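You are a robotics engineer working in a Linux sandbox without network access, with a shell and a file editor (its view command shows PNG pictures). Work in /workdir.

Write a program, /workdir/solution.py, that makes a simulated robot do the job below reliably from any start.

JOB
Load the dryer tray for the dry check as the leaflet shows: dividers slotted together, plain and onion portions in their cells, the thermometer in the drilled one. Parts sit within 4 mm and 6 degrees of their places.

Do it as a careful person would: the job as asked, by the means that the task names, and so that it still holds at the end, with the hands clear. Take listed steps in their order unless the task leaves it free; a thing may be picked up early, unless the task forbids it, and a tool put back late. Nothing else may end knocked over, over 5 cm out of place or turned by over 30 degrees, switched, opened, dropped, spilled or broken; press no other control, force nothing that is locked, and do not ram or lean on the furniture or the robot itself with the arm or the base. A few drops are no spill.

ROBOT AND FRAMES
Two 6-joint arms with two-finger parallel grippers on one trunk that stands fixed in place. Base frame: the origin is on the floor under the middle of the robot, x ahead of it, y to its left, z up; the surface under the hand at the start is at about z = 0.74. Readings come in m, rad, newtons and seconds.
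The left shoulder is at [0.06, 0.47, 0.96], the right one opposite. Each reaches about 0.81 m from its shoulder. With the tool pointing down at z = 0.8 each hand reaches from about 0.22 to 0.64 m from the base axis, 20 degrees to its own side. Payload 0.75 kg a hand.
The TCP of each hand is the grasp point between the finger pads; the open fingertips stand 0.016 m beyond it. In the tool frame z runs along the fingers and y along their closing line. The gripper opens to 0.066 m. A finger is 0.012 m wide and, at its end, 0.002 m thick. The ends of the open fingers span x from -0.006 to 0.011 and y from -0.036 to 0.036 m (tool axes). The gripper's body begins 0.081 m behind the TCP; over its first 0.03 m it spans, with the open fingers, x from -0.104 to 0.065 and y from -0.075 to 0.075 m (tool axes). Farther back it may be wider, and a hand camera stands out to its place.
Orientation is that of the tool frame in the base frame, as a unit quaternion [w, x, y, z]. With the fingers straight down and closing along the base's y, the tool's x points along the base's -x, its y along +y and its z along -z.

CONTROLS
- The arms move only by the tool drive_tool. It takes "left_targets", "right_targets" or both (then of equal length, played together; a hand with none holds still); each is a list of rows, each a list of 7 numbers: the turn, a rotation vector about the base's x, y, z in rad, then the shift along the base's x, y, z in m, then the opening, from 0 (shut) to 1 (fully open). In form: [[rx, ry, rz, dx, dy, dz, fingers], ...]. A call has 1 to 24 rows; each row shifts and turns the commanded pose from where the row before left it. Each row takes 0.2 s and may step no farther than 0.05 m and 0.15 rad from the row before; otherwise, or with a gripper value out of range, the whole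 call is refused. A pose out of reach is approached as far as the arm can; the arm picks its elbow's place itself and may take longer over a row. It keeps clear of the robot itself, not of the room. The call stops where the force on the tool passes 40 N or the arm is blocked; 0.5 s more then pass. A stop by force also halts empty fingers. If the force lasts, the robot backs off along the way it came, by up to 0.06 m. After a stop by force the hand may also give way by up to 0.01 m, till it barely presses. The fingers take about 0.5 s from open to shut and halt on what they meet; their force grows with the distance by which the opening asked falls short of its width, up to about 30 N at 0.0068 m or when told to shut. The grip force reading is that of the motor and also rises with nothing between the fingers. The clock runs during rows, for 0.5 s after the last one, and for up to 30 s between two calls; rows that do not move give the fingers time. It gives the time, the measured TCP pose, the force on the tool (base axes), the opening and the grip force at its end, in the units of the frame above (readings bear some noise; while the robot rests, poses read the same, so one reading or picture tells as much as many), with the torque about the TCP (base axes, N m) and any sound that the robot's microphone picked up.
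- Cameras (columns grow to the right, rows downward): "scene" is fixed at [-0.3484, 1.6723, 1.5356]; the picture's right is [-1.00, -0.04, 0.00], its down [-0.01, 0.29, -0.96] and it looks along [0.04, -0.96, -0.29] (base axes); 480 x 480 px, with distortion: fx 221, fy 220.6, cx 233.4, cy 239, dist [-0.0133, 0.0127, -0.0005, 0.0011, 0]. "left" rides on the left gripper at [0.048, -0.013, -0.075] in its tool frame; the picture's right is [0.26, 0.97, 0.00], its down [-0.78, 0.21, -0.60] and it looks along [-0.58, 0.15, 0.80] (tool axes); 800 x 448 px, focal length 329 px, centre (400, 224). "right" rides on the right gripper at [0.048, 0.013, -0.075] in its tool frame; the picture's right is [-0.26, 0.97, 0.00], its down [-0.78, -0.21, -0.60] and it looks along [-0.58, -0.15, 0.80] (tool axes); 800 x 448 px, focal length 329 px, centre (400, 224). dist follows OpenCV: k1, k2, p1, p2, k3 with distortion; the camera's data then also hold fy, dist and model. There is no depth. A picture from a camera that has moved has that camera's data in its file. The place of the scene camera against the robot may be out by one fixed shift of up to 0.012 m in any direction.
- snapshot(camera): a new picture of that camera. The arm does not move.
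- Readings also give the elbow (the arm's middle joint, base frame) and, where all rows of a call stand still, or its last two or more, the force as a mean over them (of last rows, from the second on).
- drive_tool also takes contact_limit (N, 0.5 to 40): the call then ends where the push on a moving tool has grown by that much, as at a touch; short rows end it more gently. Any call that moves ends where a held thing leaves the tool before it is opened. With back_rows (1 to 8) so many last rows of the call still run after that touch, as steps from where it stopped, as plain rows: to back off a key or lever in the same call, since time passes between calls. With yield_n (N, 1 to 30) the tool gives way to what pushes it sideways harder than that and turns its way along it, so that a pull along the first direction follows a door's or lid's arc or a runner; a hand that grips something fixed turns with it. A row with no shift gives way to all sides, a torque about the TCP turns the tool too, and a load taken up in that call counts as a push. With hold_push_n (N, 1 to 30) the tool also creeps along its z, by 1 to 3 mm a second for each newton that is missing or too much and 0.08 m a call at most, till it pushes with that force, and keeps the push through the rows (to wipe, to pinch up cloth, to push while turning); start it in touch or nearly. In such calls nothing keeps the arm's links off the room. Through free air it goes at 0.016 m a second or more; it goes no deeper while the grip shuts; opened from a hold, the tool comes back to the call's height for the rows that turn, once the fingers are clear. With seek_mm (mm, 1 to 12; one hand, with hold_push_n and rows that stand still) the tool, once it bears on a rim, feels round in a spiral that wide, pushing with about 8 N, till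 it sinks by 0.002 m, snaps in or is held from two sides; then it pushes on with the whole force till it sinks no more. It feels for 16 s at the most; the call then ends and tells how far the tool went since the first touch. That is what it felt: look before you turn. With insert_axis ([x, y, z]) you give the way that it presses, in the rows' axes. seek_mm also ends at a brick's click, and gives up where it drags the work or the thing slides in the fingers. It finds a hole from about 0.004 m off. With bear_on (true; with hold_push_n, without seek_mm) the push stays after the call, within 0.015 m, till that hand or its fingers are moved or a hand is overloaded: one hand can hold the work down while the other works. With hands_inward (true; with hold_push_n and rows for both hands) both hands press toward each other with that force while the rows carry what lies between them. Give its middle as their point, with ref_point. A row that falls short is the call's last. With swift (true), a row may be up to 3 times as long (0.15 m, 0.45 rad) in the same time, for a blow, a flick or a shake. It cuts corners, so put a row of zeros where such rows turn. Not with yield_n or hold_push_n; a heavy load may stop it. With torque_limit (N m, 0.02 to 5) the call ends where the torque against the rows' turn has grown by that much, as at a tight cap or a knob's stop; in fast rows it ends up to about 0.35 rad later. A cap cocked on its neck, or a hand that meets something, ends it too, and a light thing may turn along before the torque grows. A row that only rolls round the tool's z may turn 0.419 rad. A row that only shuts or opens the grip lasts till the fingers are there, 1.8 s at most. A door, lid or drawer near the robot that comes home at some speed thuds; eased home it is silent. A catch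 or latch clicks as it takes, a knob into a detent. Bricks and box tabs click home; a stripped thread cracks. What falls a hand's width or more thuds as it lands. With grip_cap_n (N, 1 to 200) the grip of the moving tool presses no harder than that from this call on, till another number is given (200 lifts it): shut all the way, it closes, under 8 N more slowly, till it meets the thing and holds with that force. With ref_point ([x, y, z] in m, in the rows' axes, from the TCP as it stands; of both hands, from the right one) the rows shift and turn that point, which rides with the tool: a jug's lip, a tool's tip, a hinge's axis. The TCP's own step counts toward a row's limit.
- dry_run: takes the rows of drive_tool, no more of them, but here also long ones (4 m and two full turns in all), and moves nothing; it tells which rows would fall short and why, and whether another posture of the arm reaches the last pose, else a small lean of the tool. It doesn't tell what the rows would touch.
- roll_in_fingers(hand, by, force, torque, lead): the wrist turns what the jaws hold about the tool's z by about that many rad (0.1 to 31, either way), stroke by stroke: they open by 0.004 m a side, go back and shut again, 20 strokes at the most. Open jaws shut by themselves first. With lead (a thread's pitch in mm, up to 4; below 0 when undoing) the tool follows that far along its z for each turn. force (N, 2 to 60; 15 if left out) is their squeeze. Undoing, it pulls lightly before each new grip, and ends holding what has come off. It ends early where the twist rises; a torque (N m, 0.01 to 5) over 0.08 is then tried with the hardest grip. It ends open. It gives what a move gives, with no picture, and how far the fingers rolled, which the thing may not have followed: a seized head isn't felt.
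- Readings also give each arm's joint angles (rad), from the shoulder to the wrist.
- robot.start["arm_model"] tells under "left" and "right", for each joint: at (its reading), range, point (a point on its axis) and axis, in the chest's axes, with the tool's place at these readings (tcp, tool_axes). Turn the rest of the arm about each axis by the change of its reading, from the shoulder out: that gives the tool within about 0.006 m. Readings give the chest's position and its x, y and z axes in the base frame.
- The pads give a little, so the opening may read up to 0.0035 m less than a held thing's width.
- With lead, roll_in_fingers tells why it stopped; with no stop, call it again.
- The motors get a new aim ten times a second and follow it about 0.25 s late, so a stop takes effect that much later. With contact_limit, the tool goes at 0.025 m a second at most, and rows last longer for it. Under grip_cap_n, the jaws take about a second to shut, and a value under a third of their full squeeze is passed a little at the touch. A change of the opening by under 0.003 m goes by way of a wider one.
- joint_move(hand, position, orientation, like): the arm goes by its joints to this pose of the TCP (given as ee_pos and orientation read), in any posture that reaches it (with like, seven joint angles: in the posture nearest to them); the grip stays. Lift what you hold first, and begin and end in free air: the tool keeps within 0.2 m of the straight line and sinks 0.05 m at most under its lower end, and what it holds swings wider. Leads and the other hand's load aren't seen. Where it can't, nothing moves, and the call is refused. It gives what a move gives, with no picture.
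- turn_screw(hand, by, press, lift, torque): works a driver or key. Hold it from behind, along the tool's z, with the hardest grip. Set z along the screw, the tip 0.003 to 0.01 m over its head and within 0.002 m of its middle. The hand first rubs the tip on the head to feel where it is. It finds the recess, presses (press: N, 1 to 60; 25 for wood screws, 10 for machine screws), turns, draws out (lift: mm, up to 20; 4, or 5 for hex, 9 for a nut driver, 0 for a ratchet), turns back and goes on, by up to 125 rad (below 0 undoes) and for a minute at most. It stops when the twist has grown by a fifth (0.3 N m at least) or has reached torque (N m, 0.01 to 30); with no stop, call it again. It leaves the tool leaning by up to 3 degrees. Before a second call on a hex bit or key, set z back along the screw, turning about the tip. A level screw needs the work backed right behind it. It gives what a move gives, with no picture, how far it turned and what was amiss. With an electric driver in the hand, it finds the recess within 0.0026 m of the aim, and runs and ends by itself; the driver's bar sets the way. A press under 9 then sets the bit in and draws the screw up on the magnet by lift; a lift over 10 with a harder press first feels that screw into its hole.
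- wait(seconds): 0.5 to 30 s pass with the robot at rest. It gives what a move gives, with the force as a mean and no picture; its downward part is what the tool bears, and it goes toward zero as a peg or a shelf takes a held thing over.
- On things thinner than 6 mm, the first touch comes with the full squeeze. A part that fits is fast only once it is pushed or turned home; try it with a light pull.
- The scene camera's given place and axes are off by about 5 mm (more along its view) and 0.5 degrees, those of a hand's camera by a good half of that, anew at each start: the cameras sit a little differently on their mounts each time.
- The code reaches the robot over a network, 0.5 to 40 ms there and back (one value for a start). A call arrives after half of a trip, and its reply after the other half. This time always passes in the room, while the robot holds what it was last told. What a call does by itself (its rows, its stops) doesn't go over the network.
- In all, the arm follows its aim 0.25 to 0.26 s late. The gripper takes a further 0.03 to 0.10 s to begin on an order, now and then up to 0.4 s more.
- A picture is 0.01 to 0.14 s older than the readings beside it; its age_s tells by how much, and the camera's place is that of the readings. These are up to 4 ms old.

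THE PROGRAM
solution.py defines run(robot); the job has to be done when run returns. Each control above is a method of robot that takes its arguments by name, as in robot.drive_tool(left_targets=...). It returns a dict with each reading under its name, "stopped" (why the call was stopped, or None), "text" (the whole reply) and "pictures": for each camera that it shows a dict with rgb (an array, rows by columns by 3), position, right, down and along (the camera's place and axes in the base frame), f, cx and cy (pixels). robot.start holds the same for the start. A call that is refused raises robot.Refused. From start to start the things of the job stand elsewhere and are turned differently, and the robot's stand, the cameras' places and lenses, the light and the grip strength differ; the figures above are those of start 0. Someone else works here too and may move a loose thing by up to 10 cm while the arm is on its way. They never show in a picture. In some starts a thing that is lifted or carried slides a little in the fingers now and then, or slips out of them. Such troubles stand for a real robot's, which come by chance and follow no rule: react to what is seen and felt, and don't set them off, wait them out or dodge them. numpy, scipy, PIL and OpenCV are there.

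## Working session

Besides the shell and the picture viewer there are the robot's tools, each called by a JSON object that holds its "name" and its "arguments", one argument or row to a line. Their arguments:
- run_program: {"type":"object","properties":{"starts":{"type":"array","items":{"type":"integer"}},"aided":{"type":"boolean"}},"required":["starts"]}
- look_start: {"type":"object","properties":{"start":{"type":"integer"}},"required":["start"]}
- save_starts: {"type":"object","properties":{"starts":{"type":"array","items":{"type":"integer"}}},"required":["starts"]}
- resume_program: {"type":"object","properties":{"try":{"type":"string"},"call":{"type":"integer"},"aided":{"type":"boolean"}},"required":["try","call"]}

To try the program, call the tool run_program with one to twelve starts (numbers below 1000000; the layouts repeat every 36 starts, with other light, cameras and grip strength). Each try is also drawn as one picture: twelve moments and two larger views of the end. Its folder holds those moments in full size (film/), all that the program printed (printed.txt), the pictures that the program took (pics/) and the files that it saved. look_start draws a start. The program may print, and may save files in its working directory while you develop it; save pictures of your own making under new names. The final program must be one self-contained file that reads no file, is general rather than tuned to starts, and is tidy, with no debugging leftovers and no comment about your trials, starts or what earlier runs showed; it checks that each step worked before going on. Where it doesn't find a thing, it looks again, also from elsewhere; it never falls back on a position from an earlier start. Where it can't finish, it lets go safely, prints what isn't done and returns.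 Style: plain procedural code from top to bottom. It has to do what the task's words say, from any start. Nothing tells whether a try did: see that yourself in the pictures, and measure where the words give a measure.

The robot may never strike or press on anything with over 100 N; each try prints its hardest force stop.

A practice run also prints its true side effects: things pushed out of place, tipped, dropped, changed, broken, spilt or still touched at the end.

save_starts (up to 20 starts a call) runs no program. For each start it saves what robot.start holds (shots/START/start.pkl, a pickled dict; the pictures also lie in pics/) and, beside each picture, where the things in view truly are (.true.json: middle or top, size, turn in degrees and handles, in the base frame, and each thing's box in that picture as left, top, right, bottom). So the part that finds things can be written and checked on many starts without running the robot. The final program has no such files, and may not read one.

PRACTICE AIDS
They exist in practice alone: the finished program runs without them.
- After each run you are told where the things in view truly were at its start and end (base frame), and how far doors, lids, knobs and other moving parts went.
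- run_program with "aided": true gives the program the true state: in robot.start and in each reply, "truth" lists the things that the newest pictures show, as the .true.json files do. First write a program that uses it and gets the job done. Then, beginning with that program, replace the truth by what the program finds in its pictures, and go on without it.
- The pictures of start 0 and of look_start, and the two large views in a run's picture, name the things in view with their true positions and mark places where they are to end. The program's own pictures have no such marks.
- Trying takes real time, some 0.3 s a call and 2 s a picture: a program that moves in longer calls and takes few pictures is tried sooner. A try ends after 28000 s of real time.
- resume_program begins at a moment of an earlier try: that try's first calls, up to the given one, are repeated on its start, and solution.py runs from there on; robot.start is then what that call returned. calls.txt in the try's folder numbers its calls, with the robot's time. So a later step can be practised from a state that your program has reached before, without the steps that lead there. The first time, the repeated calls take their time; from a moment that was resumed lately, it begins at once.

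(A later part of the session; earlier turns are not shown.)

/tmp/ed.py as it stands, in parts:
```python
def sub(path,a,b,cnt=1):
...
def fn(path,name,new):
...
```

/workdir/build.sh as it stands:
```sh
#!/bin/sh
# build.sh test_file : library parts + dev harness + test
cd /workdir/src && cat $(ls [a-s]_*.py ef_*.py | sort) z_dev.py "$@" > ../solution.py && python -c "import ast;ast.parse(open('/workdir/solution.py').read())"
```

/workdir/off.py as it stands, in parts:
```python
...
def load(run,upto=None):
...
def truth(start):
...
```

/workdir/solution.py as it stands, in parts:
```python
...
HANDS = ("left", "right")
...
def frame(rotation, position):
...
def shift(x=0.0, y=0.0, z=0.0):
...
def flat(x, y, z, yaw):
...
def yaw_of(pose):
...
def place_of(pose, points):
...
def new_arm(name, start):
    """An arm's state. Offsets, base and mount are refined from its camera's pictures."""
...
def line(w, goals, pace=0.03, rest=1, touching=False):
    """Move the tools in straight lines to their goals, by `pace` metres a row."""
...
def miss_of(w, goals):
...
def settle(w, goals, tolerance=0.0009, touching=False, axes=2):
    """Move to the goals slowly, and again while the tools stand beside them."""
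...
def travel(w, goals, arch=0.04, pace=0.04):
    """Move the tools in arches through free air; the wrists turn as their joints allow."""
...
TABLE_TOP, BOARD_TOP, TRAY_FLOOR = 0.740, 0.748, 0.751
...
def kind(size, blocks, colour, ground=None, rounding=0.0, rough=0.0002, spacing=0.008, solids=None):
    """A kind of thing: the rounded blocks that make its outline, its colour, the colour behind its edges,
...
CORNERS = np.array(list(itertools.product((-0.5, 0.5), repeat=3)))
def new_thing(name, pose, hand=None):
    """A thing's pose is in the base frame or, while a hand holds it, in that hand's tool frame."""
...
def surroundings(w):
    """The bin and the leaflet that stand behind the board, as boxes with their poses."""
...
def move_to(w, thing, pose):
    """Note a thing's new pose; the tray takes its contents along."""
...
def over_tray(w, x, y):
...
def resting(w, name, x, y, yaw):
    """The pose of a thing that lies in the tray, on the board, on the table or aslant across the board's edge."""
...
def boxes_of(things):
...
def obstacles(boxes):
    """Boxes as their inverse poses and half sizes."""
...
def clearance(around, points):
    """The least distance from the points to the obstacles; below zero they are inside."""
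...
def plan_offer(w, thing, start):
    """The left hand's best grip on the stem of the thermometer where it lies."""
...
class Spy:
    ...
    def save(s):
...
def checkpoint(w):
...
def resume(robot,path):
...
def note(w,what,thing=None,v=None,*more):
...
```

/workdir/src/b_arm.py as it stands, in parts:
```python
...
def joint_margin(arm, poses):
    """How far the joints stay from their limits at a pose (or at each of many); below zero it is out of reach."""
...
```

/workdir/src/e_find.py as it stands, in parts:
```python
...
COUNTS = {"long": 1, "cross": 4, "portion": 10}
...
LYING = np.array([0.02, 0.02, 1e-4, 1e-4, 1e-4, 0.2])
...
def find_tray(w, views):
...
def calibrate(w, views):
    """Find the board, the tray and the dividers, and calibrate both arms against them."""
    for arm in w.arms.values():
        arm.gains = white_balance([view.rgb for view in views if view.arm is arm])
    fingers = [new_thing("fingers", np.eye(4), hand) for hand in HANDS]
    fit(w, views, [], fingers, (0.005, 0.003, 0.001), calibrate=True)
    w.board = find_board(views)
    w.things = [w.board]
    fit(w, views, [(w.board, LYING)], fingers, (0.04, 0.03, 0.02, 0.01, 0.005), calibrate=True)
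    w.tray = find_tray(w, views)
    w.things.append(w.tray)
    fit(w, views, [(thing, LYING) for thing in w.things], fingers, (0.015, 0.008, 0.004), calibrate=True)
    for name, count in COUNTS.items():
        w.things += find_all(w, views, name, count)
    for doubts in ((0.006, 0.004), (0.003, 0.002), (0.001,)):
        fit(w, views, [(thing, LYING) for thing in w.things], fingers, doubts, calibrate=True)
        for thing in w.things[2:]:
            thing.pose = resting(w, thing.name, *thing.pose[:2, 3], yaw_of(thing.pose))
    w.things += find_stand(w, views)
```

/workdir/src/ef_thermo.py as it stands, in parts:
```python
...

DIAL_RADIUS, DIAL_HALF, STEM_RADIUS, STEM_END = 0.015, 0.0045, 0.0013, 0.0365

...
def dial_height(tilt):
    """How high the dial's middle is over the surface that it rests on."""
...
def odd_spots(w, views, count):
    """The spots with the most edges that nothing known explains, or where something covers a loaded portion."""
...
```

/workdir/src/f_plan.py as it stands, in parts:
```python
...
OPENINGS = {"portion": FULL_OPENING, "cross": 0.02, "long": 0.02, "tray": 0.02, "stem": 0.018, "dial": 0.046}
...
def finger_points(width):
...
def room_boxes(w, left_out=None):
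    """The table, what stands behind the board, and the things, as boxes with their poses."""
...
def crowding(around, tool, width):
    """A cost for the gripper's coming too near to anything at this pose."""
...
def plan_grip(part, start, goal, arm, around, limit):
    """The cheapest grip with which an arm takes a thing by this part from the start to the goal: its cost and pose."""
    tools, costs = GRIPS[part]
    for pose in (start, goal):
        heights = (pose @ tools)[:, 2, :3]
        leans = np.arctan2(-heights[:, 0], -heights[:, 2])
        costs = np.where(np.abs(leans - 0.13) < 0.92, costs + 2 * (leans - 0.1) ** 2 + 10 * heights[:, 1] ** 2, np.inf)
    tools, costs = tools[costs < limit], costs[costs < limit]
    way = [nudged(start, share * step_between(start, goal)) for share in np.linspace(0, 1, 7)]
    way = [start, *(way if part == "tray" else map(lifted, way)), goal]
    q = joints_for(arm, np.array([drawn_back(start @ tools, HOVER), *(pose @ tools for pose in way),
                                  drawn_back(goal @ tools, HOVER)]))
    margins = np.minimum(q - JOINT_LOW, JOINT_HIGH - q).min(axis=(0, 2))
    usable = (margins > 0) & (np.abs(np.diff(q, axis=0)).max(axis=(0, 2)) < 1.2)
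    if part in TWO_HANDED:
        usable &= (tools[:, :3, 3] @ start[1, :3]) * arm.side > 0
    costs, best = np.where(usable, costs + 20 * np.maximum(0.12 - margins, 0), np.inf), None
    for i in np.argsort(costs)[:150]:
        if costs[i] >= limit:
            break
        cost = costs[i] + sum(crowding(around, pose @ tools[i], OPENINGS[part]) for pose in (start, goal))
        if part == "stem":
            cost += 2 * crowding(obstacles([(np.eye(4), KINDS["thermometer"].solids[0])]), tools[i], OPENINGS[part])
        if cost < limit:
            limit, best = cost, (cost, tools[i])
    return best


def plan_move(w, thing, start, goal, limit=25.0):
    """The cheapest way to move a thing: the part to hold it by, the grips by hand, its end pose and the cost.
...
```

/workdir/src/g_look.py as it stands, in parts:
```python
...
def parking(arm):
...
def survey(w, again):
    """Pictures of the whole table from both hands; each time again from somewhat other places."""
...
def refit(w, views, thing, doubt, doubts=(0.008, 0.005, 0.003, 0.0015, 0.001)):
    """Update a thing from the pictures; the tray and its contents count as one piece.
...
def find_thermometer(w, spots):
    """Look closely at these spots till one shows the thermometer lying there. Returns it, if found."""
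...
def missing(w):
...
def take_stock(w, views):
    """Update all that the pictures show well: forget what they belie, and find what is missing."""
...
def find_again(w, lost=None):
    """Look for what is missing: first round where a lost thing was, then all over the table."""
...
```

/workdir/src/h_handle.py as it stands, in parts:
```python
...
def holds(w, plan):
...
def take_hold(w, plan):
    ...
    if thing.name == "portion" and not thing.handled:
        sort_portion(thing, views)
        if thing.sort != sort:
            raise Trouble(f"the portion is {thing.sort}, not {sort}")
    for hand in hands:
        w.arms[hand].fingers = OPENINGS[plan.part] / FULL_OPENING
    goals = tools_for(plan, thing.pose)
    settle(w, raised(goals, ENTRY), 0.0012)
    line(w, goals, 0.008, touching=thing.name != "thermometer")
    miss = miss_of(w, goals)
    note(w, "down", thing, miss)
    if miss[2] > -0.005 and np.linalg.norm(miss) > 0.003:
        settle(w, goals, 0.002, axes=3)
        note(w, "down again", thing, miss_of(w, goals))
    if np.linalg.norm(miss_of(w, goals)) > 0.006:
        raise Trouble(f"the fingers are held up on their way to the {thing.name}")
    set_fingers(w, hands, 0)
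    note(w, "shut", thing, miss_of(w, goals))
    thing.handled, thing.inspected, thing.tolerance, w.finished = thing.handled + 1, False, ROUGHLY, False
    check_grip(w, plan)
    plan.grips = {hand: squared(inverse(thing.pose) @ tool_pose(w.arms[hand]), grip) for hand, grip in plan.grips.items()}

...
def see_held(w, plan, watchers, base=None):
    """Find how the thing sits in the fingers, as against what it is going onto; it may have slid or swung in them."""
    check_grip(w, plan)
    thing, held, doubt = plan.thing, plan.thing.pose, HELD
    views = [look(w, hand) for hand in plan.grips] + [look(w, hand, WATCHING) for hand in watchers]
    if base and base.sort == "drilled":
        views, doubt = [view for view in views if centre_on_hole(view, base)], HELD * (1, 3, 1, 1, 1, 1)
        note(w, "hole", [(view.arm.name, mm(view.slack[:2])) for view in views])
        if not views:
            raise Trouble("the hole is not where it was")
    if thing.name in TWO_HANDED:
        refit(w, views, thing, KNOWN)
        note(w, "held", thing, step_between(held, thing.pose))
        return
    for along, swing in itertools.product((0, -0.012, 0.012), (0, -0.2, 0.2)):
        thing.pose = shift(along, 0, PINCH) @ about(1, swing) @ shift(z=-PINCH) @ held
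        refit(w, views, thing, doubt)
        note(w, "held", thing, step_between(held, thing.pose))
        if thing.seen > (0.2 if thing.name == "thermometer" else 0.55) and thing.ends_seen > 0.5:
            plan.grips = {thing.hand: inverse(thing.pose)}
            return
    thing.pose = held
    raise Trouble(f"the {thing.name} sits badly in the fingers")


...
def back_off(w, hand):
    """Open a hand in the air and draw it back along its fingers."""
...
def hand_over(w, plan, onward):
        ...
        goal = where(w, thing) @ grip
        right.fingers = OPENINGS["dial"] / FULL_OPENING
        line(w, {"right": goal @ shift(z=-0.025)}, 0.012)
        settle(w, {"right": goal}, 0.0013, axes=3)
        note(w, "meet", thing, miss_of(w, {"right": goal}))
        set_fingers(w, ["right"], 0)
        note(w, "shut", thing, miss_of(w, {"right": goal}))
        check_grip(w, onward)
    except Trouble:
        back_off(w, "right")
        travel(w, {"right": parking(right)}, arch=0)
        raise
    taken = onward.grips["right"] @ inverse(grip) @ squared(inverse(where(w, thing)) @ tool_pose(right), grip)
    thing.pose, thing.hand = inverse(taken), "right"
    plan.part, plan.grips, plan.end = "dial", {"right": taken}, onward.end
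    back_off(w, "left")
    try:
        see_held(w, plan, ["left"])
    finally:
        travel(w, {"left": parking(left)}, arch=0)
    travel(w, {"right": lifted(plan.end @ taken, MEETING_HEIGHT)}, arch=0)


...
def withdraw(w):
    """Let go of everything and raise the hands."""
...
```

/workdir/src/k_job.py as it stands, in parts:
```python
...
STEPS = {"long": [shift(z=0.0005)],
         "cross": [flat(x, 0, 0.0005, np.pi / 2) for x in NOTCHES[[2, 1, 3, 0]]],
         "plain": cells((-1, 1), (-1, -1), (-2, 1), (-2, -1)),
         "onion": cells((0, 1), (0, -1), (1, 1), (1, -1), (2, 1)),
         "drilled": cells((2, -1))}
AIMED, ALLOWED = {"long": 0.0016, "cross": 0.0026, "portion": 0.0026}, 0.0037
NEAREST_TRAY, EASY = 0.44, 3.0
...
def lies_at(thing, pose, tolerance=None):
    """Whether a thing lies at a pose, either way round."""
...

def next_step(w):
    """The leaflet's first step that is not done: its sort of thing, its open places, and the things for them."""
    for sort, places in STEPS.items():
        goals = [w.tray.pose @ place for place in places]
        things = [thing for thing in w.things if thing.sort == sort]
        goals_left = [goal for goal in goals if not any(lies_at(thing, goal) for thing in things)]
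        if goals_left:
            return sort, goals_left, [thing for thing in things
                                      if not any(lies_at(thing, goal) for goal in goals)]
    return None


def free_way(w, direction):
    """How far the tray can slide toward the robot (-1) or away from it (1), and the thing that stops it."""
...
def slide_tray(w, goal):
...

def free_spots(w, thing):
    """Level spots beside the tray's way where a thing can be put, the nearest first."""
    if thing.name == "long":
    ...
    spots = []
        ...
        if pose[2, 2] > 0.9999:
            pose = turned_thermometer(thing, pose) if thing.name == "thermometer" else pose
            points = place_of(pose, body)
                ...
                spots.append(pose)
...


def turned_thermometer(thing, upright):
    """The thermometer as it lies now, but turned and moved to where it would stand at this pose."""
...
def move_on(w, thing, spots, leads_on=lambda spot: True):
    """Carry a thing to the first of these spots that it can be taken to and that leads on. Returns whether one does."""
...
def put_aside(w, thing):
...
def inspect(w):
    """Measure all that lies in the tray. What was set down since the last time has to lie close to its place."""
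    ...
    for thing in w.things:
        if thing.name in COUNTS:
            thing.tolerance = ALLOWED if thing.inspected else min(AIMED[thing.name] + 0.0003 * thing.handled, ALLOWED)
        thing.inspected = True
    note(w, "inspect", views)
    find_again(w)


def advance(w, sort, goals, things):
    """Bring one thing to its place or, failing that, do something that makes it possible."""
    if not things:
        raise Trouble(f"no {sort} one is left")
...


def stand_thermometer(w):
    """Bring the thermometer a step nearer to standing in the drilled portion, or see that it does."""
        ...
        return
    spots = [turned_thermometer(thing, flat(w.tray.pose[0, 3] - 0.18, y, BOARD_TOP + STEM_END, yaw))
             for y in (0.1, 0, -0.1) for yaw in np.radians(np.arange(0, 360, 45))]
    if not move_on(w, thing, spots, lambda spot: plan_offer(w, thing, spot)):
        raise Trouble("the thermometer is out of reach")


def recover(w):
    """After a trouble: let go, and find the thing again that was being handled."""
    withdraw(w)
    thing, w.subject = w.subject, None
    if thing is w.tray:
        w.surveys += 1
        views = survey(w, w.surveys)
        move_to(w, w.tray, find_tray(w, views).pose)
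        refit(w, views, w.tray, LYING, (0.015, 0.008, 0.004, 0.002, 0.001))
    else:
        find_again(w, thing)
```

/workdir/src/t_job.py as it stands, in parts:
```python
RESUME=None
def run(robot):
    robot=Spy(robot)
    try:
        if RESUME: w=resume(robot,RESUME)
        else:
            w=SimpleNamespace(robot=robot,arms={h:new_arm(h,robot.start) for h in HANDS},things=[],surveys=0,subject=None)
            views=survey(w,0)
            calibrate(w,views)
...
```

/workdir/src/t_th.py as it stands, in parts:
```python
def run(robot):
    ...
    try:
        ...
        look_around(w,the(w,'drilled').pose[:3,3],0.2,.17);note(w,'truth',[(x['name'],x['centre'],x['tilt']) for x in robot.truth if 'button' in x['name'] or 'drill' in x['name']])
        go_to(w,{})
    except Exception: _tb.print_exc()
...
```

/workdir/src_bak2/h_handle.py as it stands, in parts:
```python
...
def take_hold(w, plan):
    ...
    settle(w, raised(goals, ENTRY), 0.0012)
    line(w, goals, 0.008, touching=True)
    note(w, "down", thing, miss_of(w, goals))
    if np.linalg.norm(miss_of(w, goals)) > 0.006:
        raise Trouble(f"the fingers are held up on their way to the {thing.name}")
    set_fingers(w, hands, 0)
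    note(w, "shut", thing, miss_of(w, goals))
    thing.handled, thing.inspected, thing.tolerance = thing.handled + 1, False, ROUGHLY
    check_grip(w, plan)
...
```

```bash
cd /workdir && export OMP_NUM_THREADS=1 && python - <<'E'
from ed import *
sub('ef_thermo.py','= 0.015, 0.0045, 0.0013','= 0.0144, 0.0045, 0.0013')
fn('g_look.py','go_to','''
def park_others(w, busy, arch=0.04):
    """Take the hands that are not busy to their own sides, one after the other."""
    for hand, arm in w.arms.items():
        if hand not in busy and np.linalg.norm(miss_of(w, {hand: parking(arm)})) > 0.05:
            travel(w, {hand: parking(arm)}, arch)


def go_to(w, goals):
    """Take empty, open hands to these poses, once any other hand is out of the way."""
    for arm in w.arms.values():
        arm.fingers = 1.0
    park_others(w, goals)
    travel(w, goals)
''')
sub('h_handle.py','''    line(w, goals, 0.008, touching=thing.name != "thermometer")
    miss = miss_of(w, goals)
    note(w, "down", thing, miss)
    if miss[2] > -0.005 and np.linalg.norm(miss) > 0.003:
        settle(w, goals, 0.002, axes=3)
''','''    line(w, goals, 0.008, touching=True)
    note(w, "down", thing, miss_of(w, goals))
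    if 0.003 < np.linalg.norm(miss_of(w, goals)) < 0.009:
        for hand in hands:
            w.arms[hand].play = np.clip(w.arms[hand].play, -1, 1)
        line(w, goals, 0.008, touching=True)
''')
sub('h_handle.py','''        back_off(w, "right")
        travel(w, {"right": parking(right)}, arch=0)
''','''        back_off(w, "right")
''')
sub('h_handle.py','''    try:
        see_held(w, plan, ["left"])
    finally:
        travel(w, {"left": parking(left)}, arch=0)
''','''    see_held(w, plan, ["left"])
    park_others(w, ["right"], arch=0)
''')
sub('h_handle.py','''    except Trouble:
        if holds(w, plan):
''','''    except Trouble:
        park_others(w, plan.grips, arch=0)
        if holds(w, plan):
''')
sub('h_handle.py','''for hand in watchers]
    if thing.name == "portion":''','''for hand in watchers]
    park_others(w, plan.grips)
    if thing.name == "portion":''')
fn('k_job.py','free_spots','''
def free_spots(w, thing, near=None):
    """Level spots where a thing can be put: the nearest to a point first or, without one, beside the tray's way."""
    if thing.name == "long":
        return [w.tray.pose @ shift(0, y, 0.0005) for y in (-0.04, -0.06)]
    around = obstacles(surroundings(w) + boxes_of(other for other in w.things[1:] if other is not thing))
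    body = np.array(list(itertools.product(np.linspace(-0.5, 0.5, 9), (-0.5, 0, 0.5), (-0.5, 0)))) * thing.kind.size
    spots, full_turn = [], 2 * np.pi if thing.name == "thermometer" else np.pi
    for x, y, yaw in itertools.product(np.arange(-0.15, 0.16, 0.025), np.arange(-0.545, 0.55, 0.025),
                                       np.arange(0, full_turn, np.pi / 4)):
        pose = resting(w, thing.name, *(w.board.pose[:2, 3] + (x, y)), yaw)
        level = pose[2, 2] > 0.9999
        if thing.name == "thermometer":
            pose = pose @ frame(thing.pose[:3, :3], (0, 0, dial_height(np.arccos(thing.pose[2, 2])) - STEM_END))
        points = place_of(pose, body)
        aside = near is not None or np.abs(points[:, 1] - w.tray.pose[1, 3]).min() > 0.275
        if level and aside and clearance(around, points) > 0.015:
            spots.append(pose)
    return sorted(spots, key=lambda pose: np.linalg.norm(pose[:2, 3] - (thing.pose[:2, 3] if near is None else near)))
''')
fn('k_job.py','turned_thermometer','')
sub('k_job.py','''        return
    spots = [turned_thermometer(thing, flat(w.tray.pose[0, 3] - 0.18, y, BOARD_TOP + STEM_END, yaw))
             for y in (0.1, 0, -0.1) for yaw in np.radians(np.arange(0, 360, 45))]
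    if not move_on(w, thing, spots, lambda spot: plan_offer(w, thing, spot)):
''','''    elif not move_on(w, thing, free_spots(w, thing, (w.tray.pose[0, 3] - 0.18, np.clip(thing.pose[1, 3], 0, 0.35))),
                     lambda spot: plan_offer(w, thing, spot)):
''')
fn('k_job.py','recover','''
def recover(w):
    """After a trouble: let go, and find the thing again that was being handled."""
    withdraw(w)
    thing, w.subject, w.troubled, w.finished = w.subject, None, False, False
    if thing is None or thing.name == "thermometer":
        return
    if thing is w.tray:
        w.surveys += 1
        views = survey(w, w.surveys)
        move_to(w, w.tray, find_tray(w, views).pose)
        refit(w, views, w.tray, LYING, (0.015, 0.008, 0.004, 0.002, 0.001))
        take_stock(w, views)
    else:
        find_again(w, thing)
''')
sub('k_job.py','''AIMED, ALLOWED = {"long": 0.0016, "cross": 0.0026, "portion": 0.0026}, 0.0037''','''AIMED, ALLOWED = {"long": 0.0016, "cross": 0.0026, "plain": 0.0026, "onion": 0.0026, "drilled": 0.002}, 0.0037''')
sub('k_job.py','''        if thing.name in COUNTS:
            thing.tolerance = ALLOWED if thing.inspected else min(AIMED[thing.name] + 0.0003 * thing.handled, ALLOWED)''',
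'''        if thing.sort in AIMED:
            thing.tolerance = ALLOWED if thing.inspected else min(AIMED[thing.sort] + 0.0003 * thing.handled, ALLOWED)''')
sub('k_job.py','''    note(w, "inspect", views)
    find_again(w)
''','''    note(w, "inspect", views)
''')
fn('k_job.py','next_step','''
def open_places(w, sort):
    """The places for a sort of thing that are not filled, and the things of that sort that are in none."""
    goals = [w.tray.pose @ place for place in STEPS[sort]]
    things = [thing for thing in w.things if thing.sort == sort]
    return ([goal for goal in goals if not any(lies_at(thing, goal) for thing in things)],
            [thing for thing in things if not any(lies_at(thing, goal) for goal in goals)])


def next_step(w):
    """The sort of thing in the leaflet's first step that is not done."""
    return next((sort for sort in STEPS if open_places(w, sort)[0]), None)
''')
sub('k_job.py','''def advance(w, sort, goals, things):
    """Bring one thing to its place or, failing that, do something that makes it possible."""
''','''def advance(w, sort):
    """Bring one thing to its place or, failing that, do something that makes it possible."""
    goals, things = open_places(w, sort)
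''')
sub('e_find.py','''    for arm in w.arms.values():
        arm.gains =''','''    for arm in w.arms.values():
        arm.offsets, arm.base, arm.mount = np.zeros(6), arm.given_base, arm.given_mount
        arm.gains =''')
sub('e_find.py','''    fingers = [new_thing("fingers", np.eye(4), hand) for hand in HANDS]
''','''    w.things, fingers = [], [new_thing("fingers", np.eye(4), hand) for hand in HANDS]
''')
open('src/m_run.py','w').write('''# ------------------------------------------------------------------ the job

MOST_STEPS, MOST_TROUBLES = 120, 16


def get_bearings(w):
    """Survey the table, calibrate the arms, and find the things."""
    views = survey(w, w.surveys)
    w.surveys += 1
    calibrate(w, views)
    take_stock(w, views)
    w.home = w.tray.pose
    find_thermometer(w, odd_spots(w, views, 3))


def tray_astray(w):
    """Whether the tray stands off the place where it was found; the more tries, the more is let pass."""
    corners = CORNERS * w.tray.kind.size
    return np.abs(place_of(w.tray.pose, corners) - place_of(w.home, corners))[:, :2].max() > 0.001 * (1 + w.returns)


def return_tray(w):
    gap, blocker = free_way(w, 1)
    if blocker and gap + 0.015 < w.home[0, 3] - w.tray.pose[0, 3]:
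        put_aside(w, blocker)
    else:
        w.returns += 1
        slide_tray(w, w.home)


def work(w):
    """Do the next thing that the job needs."""
    if w.troubled:
        return recover(w)
    if w.home is None:
        return get_bearings(w)
    if missing(w):
        return find_again(w)
    sort = next_step(w)
    unchecked = {thing.name for thing in w.things if thing.name in COUNTS and thing.in_tray and not thing.inspected}
    if unchecked and sort is None or unchecked - {"portion"} and sort not in COUNTS:
        return inspect(w)
    if sort:
        return advance(w, sort)
    if tray_astray(w):
        return return_tray(w)
    return stand_thermometer(w)


def left_undone(w):
    if w.home is None:
        return ["everything, as the tray was not found"]
    undone = [f"{len(open_places(w, sort)[0])} {sort} {'divider' if sort in COUNTS else 'portion'}(s) not in place"
              for sort in STEPS if open_places(w, sort)[0]]
    return undone + ["the tray not back in its place"] * bool(tray_astray(w)) + ["the thermometer not seen standing in its hole"]


def run(robot):
    w = SimpleNamespace(robot=robot, arms={hand: new_arm(hand, robot.start) for hand in HANDS}, things=[], home=None,
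                        subject=None, surveys=0, returns=0, troubled=False, finished=False)
    if RESUME:  # dev
        w = resume(robot, RESUME)  # dev
    troubles = 0
    for _ in range(MOST_STEPS):
        checkpoint(w)  # dev
        try:
            work(w)
        except (Trouble, robot.Refused) as trouble:
            print("Trouble:", trouble)
            note(w, "TROUBLE", str(trouble))
            w.troubled, troubles = True, troubles + 1
        if w.finished or troubles >= MOST_TROUBLES:
            break
    try:
        withdraw(w)
        park_others(w, [])
    except (Trouble, robot.Refused) as trouble:
        print("The hands are not parked:", trouble)
    print("The tray is loaded." if w.finished else "Not done: " + "; ".join(left_undone(w)) + ".")


''')
open('src/t_job.py','w').write('''RESUME=None
_run=run
def run(robot):
    robot=Spy(robot)
    try: _run(robot)
    except Exception: _tb.print_exc()
    finally: robot.save()
''')
sub('t_th.py','go_to(w,{})','park_others(w,[])')
E
grep -n "go_to(w, {})" src/[a-s]*.py; ./build.sh t_job.py; python -m pyflakes solution.py 2>&1 | head
```

```text
python3.13: No module named pyflakes
```

```bash
cd /workdir && export OMP_NUM_THREADS=1 OPENBLAS_NUM_THREADS=1 && cat > ks.py <<'E'
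# kinematic simulation of the job loop
from off import *
st=pickle.load(open('shots/0/start.pkl','rb'));STEPS={k:list(v) for k,v in S.STEPS.items()}
def build(s):
    T=truth(s);w=NS(robot=None,arms={h:S.new_arm(h,st) for h in S.HANDS},things=[],subject=None,surveys=0,returns=0,troubled=False,finished=False)
    tr=[x for x in T if 'tray' in x['name']][0]['centre']
    w.board=S.new_thing('board',S.flat(tr[0]-.076,tr[1],.744,-np.pi/2));w.tray=S.new_thing('tray',S.flat(tr[0],tr[1],.7585,-np.pi/2));w.things=[w.board,w.tray];w.home=w.tray.pose
    for x in T:
        for k in('long','cross','portion'):
            if k in x['name'] and not any(t.name==k and np.linalg.norm(t.pose[:2,3]-x['centre'][:2])<.02 for t in w.things) and S.missing(w).get(k):
                t=S.new_thing(k,S.resting(w,k,*x['centre'][:2],np.radians(x['yaw'])));w.things.append(t)
                if k=='portion': t.sort=x['name'].split()[0]
    w.things.append(S.new_thing('stand',S.shift(tr[0]+.057,tr[1]+.36,.761)))
    for k in STEPS: S.STEPS[k]=STEPS[k][:sum(t.sort==k for t in w.things)]
    return w
out=[]
def tag(plan):
    h,g=next(iter(plan.grips.items()));return plan.thing.sort[0]+(h[0].upper() if len(plan.grips)==1 else '')+('%.0f'%plan.cost if plan.cost>2.5 else '')
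def carry(w,plan,base,onward=None):
    t=plan.thing;t.pose=plan.end;t.in_tray=S.over_tray(w,*t.pose[:2,3])
    ok=any(S.lies_at(t,w.tray.pose@p) for p in S.STEPS.get(t.sort,[]))
    out.append(tag(plan)+('' if ok else '>(%.2f,%.2f)'%tuple(t.pose[:2,3])))
def slide(w,plan):
    out.append('[%s %+.0f]'%(tag(plan),1000*(plan.end[0,3]-plan.thing.pose[0,3])));S.move_to(w,plan.thing,plan.end)
def fin(w): w.finished=True
S.carry,S.slide,S.stand_thermometer=carry,slide,fin
if hasattr(S,'drag'): S.drag=slide
if __name__=='__main__':
  miss=S.missing
  for s in map(int,sys.argv[1:]) if sys.argv[1:] else range(36):
    S.missing=miss;w=build(s);out.clear();t0=time.time();S.missing=lambda w:{}
    try:
        for _ in range(40):
            S.work(w)
            if w.finished: break
        else: out.append('LOOP')
    except S.Trouble as e:
        out.append('STUCK '+str(e)+' '+str([(t.pose[:2,3].round(3).tolist(),round(np.degrees(S.yaw_of(t.pose)))) for t in S.open_places(w,S.next_step(w))[1]] if S.next_step(w) else ''))
    print(s,w.home[:2,3],' '.join(out),'%.0fs'%(time.time()-t0),flush=True)
E
cp solution.py /tmp/solution_ks.py; (timeout 570 python ks.py $(seq 0 17) > v/ks_a.txt 2>&1 &) ; timeout 570 python ks.py $(seq 18 35) > v/ks_b.txt 2>&1; sleep 5; cat v/ks_a.txt v/ks_b.txt
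```

```text
0 [ 0.579 -0.03 ] l cR [t -61] cL cR cL pL pL pL pL [t -78] oR oR oR oR oR dR [t19 +139] 5s
1 [0.578 0.02 ] l [t -60] cR cL cR cL pL pL pL pL [t -78] oR oR oR oR oR dR [t19 +138] 5s
18 [0.578 0.07 ] l [t -60] cL cL cR cL pL pL pL oR>(0.35,-0.25) [t -78] oR5 oR oR oR oR dR [t19 +138] 6s
19 [0.529 0.02 ] l cR cL cR cL pL pL pL pL [t -89] oR oR oR oR oR dR [t12 +89] 4s
20 [0.536 0.028] l cR cL cR cL pL pL pL pL [t -96] oR oR oR oR oR dR [t5 +96] 5s
21 [ 0.579 -0.03 ] l cR [t -61] cL cR cL pL pL pL pL oR4 oR oR oR oR dR [t19 +61] 4s
22 [0.529 0.07 ] l cL cL cR pL pL pL pL [t -89] oR5 oR oR oR oR dR [t12 +89] 4s
23 [ 0.579 -0.03 ] l cR [t -61] cL cR cL pL3 pL pL [t -78] oR oR oR oR oR dR [t19 +139] 4s
24 [ 0.579 -0.03 ] l cR [t -58] cL cR cL pL3 pL pL pL oR5 oR oR oR oR dR [t19 +58] 5s
25 [ 0.529 -0.03 ] l cR cL cR [t -89] pL pL pL pL oR oR oR oR oR dR [t12 +89] 4s
26 [0.579 0.02 ] l [t -61] cR cL cR cL pL pL pL pL [t -78] oR oR oR oR oR dR24 [t19 +139] 7s
27 [ 0.579 -0.03 ] l cR [t -62] cL cR cL pL pL pL pL [t -77] oR oR oR oR oR STUCK no drilled one can be brought to its place [([0.674, -0.495], -88)] 13s
28 [0.528 0.02 ] l cR cL cR cL pL pL pL pL [t -88] oR oR oR oR oR19 dR [t14 +88] 11s
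29 [0.578 0.07 ] l [t -60] cL cL cR cL pL pL pL pL [t -78] oR5 oR oR oR oR dR [t19 +138] 5s
30 [0.529 0.02 ] l cR cL cR pL pL pL pL [t -89] oR oR oR oR oR dR [t12 +89] 5s
31 [0.528 0.02 ] l cR cL cR pL pL pL pL [t -59] oR4 oR oR oR oR dR [t19 +59] 6s
32 [0.528 0.02 ] l cR cL cR cL pL pL pL pL [t -88] oR oR oR oR oR dR [t14 +88] 5s
33 [ 0.579 -0.03 ] l cR [t -62] cL cR cL pL pL pL pL [t -77] oR oR oR oR3 dR [t19 +139] 9s
34 [ 0.578 -0.03 ] l cR [t -61] cL cR cL pL pL pL pL [t -23] oR oR oR oR oR [t -54] dR20>(0.65,-0.55) dR [t19 +138] 48s
35 [ 0.579 -0.08 ] l cR [t -62] cR cR cL [t -77] pL pL pL pL oR oR oR oR oR dR [t19 +139] 4s
```

```bash
cd /workdir && export OMP_NUM_THREADS=1 OPENBLAS_NUM_THREADS=1 && sleep 60; cat v/ks_a.txt | tail -n +3; python - <<'E'
import ks,numpy as np,solution as S
for s in (0,19,20):
    miss=S.missing
    w=ks.build(s);S.missing=lambda w:{}
    while S.next_step(w): S.work(w)
    S.missing=miss
    p=S.plan_move(w,w.tray,w.tray.pose,w.home);around=S.obstacles(S.room_boxes(w,w.tray))
    for h,g in p.grips.items():
        print(s,h,S.place_of(g,(0,0,.01)),g[:3,2],[ (round(S.clearance(around,S.place_of(P@g,S.finger_points(.02))),4),round(S.clearance(around,S.place_of(P@g,S.BODY_POINTS)),4),S.joint_margin(w.arms[h],P@g).round(2)) for P in (w.tray.pose,w.home)])
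E
```

```text
2 [0.536 0.027] l cR cL cR cL pL pL pL pL [t -96] oR oR oR oR oR STUCK no drilled one can be brought to its place [([0.613, -0.43], 73)] 181s
3 [0.579 0.07 ] l [t -61] cL cL cR cL pL pL pL [t -78] STUCK no plain one can be brought to its place [([0.716, 0.417], 96)] 12s
4 [0.578 0.02 ] l [t -58] cR cL cR cL pL pL pL pL oR>(0.35,-0.30) [t -80] oR oR oR oR oR dR [t19 +138] 7s
5 [0.529 0.02 ] l cR cL cR cL pL pL pL pL [t -89] oR oR oR oR oR dR [t12 +89] 4s
6 [0.629 0.07 ] l>(0.59,0.07) [t -62] l cL4 cL cR cL pL3 pL pL pL [t -127] oR4 oR oR oR oR dR [t6 +189] 4s
7 [0.579 0.07 ] l [t -61] cL cL cR cL pL pL pL pL [t -78] oR5 oR oR oR oR dR [t19 +139] 5s
0 left [-0.2   -0.098  0.007] [-0.  0. -1.] [(np.float64(0.0053), np.float64(0.0835), np.float64(0.53)), (np.float64(-0.0085), np.float64(0.0835), np.float64(0.39))]
0 right [ 0.2   -0.098  0.007] [-0.  0. -1.] [(np.float64(0.0053), np.float64(0.0835), np.float64(0.44)), (np.float64(-0.0085), np.float64(0.0835), np.float64(0.48))]
19 left [-0.2   -0.098  0.008] [-0.087  0.    -0.996] [(np.float64(0.0051), np.float64(0.0781), np.float64(0.54)), (np.float64(-0.0043), np.float64(0.0781), np.float64(0.55))]
19 right [ 0.2   -0.098  0.008] [-0.087  0.    -0.996] [(np.float64(0.0051), np.float64(0.0806), np.float64(0.42)), (np.float64(-0.0042), np.float64(0.0806), np.float64(0.55))]
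20 left [-0.2   -0.098  0.008] [-0.087  0.    -0.996] [(np.float64(0.0051), np.float64(0.0781), np.float64(0.53)), (np.float64(0.0007), np.float64(0.0781), np.float64(0.55))]
20 right [ 0.2   -0.098  0.008] [-0.087  0.    -0.996] [(np.float64(0.0051), np.float64(0.0806), np.float64(0.43)), (np.float64(0.0007), np.float64(0.0806), np.float64(0.52))]
```

```bash
cd /workdir && export OMP_NUM_THREADS=1 && python - <<'E'
import glob,pickle,json,numpy as np
seen={}
for f in sorted(glob.glob('runs/*/log.pkl')):
    L=pickle.load(open(f,'rb'));s=int(f.split('start')[1].split('/')[0])%36;tr=None
    for n,kw,r in L:
        for x in r.get('truth') or []:
            if 'dryer' in x['name'] and tr is None: tr=np.array(x['centre'])
            if not any(k in x['name'] for k in('portion','divider','dryer','thermometer')) and tr is not None:
                seen.setdefault((x['name'],s),(np.round(np.array(x['centre'])-(tr[0]-.076,tr[1],0),3).tolist(),x.get('size'),x.get('yaw'),x.get('tilt')))
for k in sorted(seen): print(k,seen[k])
for f in glob.glob('shots/*/pics/*.true.json'):
    j=json.load(open(f))
    for t in (j if isinstance(j,list) else j['things']):
        if not any(k in t['name'] for k in('portion','divider','dryer','thermometer')): print(f,t)
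E
cat v/ks_a.txt | tail -n +9
```

```text
Traceback (most recent call last):
  File "<stdin>", line 6, in <module>
AttributeError: 'str' object has no attribute 'get'
```

```bash
cd /workdir && export OMP_NUM_THREADS=1 && python - <<'E'
import glob,pickle,json,numpy as np
seen={}
for f in sorted(glob.glob('runs/0[12]*/log.pkl')):
    L=pickle.load(open(f,'rb'));s=int(f.split('start')[1].split('/')[0])%36;tr=None
    for e in L:
        r=e[2]
        if not isinstance(r,dict): continue
        for x in r.get('truth') or []:
            if 'dryer' in x['name'] and tr is None: tr=np.array(x['centre'])
            if not any(k in x['name'] for k in('portion','divider','dryer','thermometer')) and tr is not None:
                seen.setdefault((x['name'],s),(np.round(np.array(x['centre'])-(tr[0]-.076,tr[1],0),3).tolist(),x.get('size'),x.get('yaw'),x.get('tilt')))
for k in sorted(seen): print(k,seen[k])
E
cat v/ks_a.txt | tail -n +9; pgrep -f ks.py
```

```text
('blue t-shirt', 1) ([0.35, 0.173, 0.778], None, None, None)
('blue t-shirt', 17) ([0.351, 0.166, 0.778], None, None, None)
('blue t-shirt', 25) ([0.35, 0.173, 0.778], None, None, None)
('blue t-shirt', 30) ([0.35, 0.173, 0.778], None, None, None)
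('blue t-shirt', 33) ([0.35, 0.173, 0.778], None, None, None)
('catch beaker', 1) ([0.213, -0.81, 0.779], [0.055, 0.055, 0.078], -90.0, 0)
('catch beaker', 17) ([0.214, -0.817, 0.779], [0.055, 0.055, 0.078], -90.0, 0)
('catch beaker', 25) ([0.213, -0.81, 0.779], [0.055, 0.055, 0.078], -90.0, 0)
('catch beaker', 30) ([0.213, -0.81, 0.779], [0.055, 0.055, 0.078], -90.0, 0)
('catch beaker', 33) ([0.213, -0.81, 0.779], [0.055, 0.055, 0.078], -90.0, 0)
('cup bracket', 17) ([0.157, -0.932, 0.744], [0.136, 0.112, 0.009], -90.0, 0)
('green board', 1) ([0.0, 0.0, 0.744], [0.9, 0.375, 0.008], -90.0, 0)
('green board', 4) ([0.001, 0.0, 0.744], [0.9, 0.375, 0.008], -90.0, 0)
('green board', 17) ([0.001, 0.0, 0.744], [0.9, 0.375, 0.008], -90.0, 0)
('green board', 22) ([0.0, 0.0, 0.744], [0.9, 0.375, 0.008], -90.0, 0)
('green board', 25) ([0.0, 0.0, 0.744], [0.9, 0.375, 0.008], -90.0, 0)
('green board', 30) ([0.0, 0.0, 0.744], [0.9, 0.375, 0.008], -90.0, 0)
('green board', 33) ([0.0, 0.0, 0.744], [0.9, 0.375, 0.008], -90.0, 0)
('red t-shirt', 1) ([0.337, -0.04, 0.779], None, None, None)
('red t-shirt', 17) ([0.338, -0.047, 0.779], None, None, None)
('red t-shirt', 30) ([0.337, -0.04, 0.779], None, None, None)
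('stand leg', 1) ([0.328, -0.79, 0.813], [0.016, 0.016, 0.122], 90.0, 0)
('stand leg', 17) ([0.329, -0.842, 0.813], [0.016, 0.016, 0.122], 90.0, 0)
('teal wash tub', 1) ([0.348, 0.07, 0.772], [0.42, 0.255, 0.065], -90.0, 0)
('teal wash tub', 17) ([0.349, 0.063, 0.772], [0.42, 0.255, 0.065], -90.0, 0)
('teal wash tub', 30) ([0.348, 0.07, 0.772], [0.42, 0.255, 0.065], -90.0, 0)
('tomato shaker', 1) ([0.175, -0.265, 0.346], [0.044, 0.044, 0.097], -92.0, 0)
('tray leaflet', 1) ([0.326, -0.376, 0.873], [0.42, 0.193, 0.265], -89.0, 0)
('tray leaflet', 4) ([0.322, -0.384, 0.873], [0.42, 0.193, 0.265], -94.0, 0)
('tray leaflet', 17) ([0.316, -0.385, 0.873], [0.42, 0.193, 0.265], -90.0, 0)
('tray leaflet', 22) ([0.347, -0.384, 0.873], [0.42, 0.193, 0.265], -91.0, 0)
('tray leaflet', 25) ([0.323, -0.377, 0.873], [0.42, 0.193, 0.265], -91.0, 0)
('tray leaflet', 30) ([0.313, -0.369, 0.873], [0.42, 0.193, 0.265], -89.0, 0)
('tray leaflet', 33) ([0.315, -0.377, 0.873], [0.42, 0.193, 0.265], -86.0, 0)
8 [0.529 0.02 ] l cR cL cR cL pL pL pL pL [t -59] oR4 oR oR oR [t -30] oR19>(0.60,-0.40) oR dR [t12 +89] 97s
9 [0.528 0.12 ] l cL cL cR cL pL pL pL pL [t -88] oR oR oR oR STUCK no onion one can be brought to its place [([0.604, -0.194], -7)] 42s
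10 [0.536 0.024] l cR cL cR cL pL pL pL pL [t -96] oR oR oR oR oR dR [t5 +96] 4s
11 [ 0.578 -0.03 ] l cR [t -61] cL cR cL pL3 pL pL [t -77] STUCK no plain one can be brought to its place [([0.725, 0.317], -114)] 11s
12 [0.579 0.07 ] l [t -60] cL cL cR cL pL pL pL pL [t -25] oL13 oR oR oR oR dR [t18 +85] 5s
13 [0.529 0.07 ] l cL cL cR cL pL pL pL pL [t -85] oR5 oR oR oR oR dR [t18 +85] 5s
14 [0.629 0.12 ] l>(0.57,0.12) [t -61] l cL cL [t -40] cR [t -43] cL9 pL pL pL pL [t -45] oR oR oR oR STUCK no onion one can be brought to its place [([0.676, -0.195], 3)] 29s
15 [0.628 0.07 ] l>(0.59,0.07) [t -60] l cL4 cL cR cL pL3 pL pL [t -128] STUCK no plain one can be brought to its place [([0.775, 0.469], -54)] 10s
16 [0.529 0.07 ] l cL cL cR cL pL pL pL [t -70] oR6 oR oR oR oR dR [t19 +70] 5s
17 [0.528 0.027] l cR cL cR cL pL pL pL pL [t -88] oR oR oR oR oR dR [t14 +88] 4s
```

```bash
cd /workdir && export OMP_NUM_THREADS=1 OPENBLAS_NUM_THREADS=1 && python - <<'E'
from ed import *
sub('f_plan.py','''        cost = costs[i] + sum(crowding(around, pose @ tools[i], OPENINGS[part]) for pose in (start, goal))
''','''        cost = costs[i] + sum(crowding(around, pose @ tools[i], OPENINGS[part])
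                              for pose in ([start] if part == "tray" else [start, goal]))
''')
E
./build.sh t_job.py; cat > ks2.py <<'E'
import ks,numpy as np,solution as S
for s,xy in ((2,(.613,-.43)),(3,(.716,.417)),(8,(.6,-.4)),(9,(.604,-.194)),(11,(.725,.317)),(14,(.676,-.195)),(15,(.775,.469)),(26,(.647,-.438)),(27,(.674,-.495)),(28,(.6,-.4)),(34,(.671,-.526))):
    w=ks.build(s);t=min(w.things[2:],key=lambda t:np.linalg.norm(t.pose[:2,3]-xy));arm=w.arms['left' if xy[1]>0 else 'right']
    room=S.room_boxes(w,t);o=[]
    for name,b in (('table',room[:1]),('+board',room[:1]+S.boxes_of([w.board])),('+tub',room[:3]),('+leaf',room[:1]+room[3:4]),('+tray',room[:1]+S.boxes_of([w.tray])),('all',room)):
        g=S.plan_grip('portion',t.pose,t.pose,arm,S.obstacles(b),60);o.append(name+' '+('-' if g is None else '%.0f'%g[0]))
    print(s,t.pose[:3,3].round(3),'yaw %.0f'%np.degrees(S.yaw_of(t.pose)),'rel',(t.pose[:2,3]-w.board.pose[:2,3]).round(3),'reach %.3f'%np.linalg.norm(t.pose[:2,3]-arm.base[:2,3]),*o)
E
python ks2.py
```

```text
2 [ 0.613 -0.43   0.758] yaw 73 rel [ 0.153 -0.457] reach 0.554 table 0 +board 0 +tub 0 +leaf - +tray 0 all -
3 [0.716 0.417 0.756] yaw 96 rel [0.213 0.347] reach 0.658 table - +board - +tub - +leaf - +tray - all -
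8 [ 0.597 -0.407  0.759] yaw -75 rel [ 0.144 -0.427] reach 0.541 table 0 +board 0 +tub 0 +leaf 47 +tray 0 all 47
9 [ 0.604 -0.194  0.759] yaw -7 rel [ 0.152 -0.314] reach 0.610 table 0 +board 0 +tub 0 +leaf 1 +tray 0 all 1
11 [0.725 0.317 0.755] yaw -114 rel [0.223 0.347] reach 0.682 table - +board - +tub - +leaf - +tray - all -
14 [ 0.676 -0.195  0.759] yaw 3 rel [ 0.123 -0.315] reach 0.675 table 1 +board 1 +tub 1 +leaf 1 +tray 1 all 1
15 [0.775 0.469 0.756] yaw -54 rel [0.223 0.399] reach 0.715 table - +board - +tub - +leaf - +tray - all -
26 [ 0.647 -0.438  0.758] yaw 98 rel [ 0.144 -0.458] reach 0.588 table 0 +board 0 +tub 0 +leaf 40 +tray 0 all 40
27 [ 0.674 -0.495  0.757] yaw -88 rel [ 0.171 -0.465] reach 0.615 table - +board - +tub - +leaf - +tray - all -
28 [ 0.593 -0.448  0.757] yaw 106 rel [ 0.141 -0.468] reach 0.533 table 0 +board 0 +tub 0 +leaf 23 +tray 0 all 23
34 [ 0.671 -0.526  0.755] yaw 128 rel [ 0.169 -0.496] reach 0.614 table 0 +board 0 +tub 0 +leaf 37 +tray 0 all 37
```

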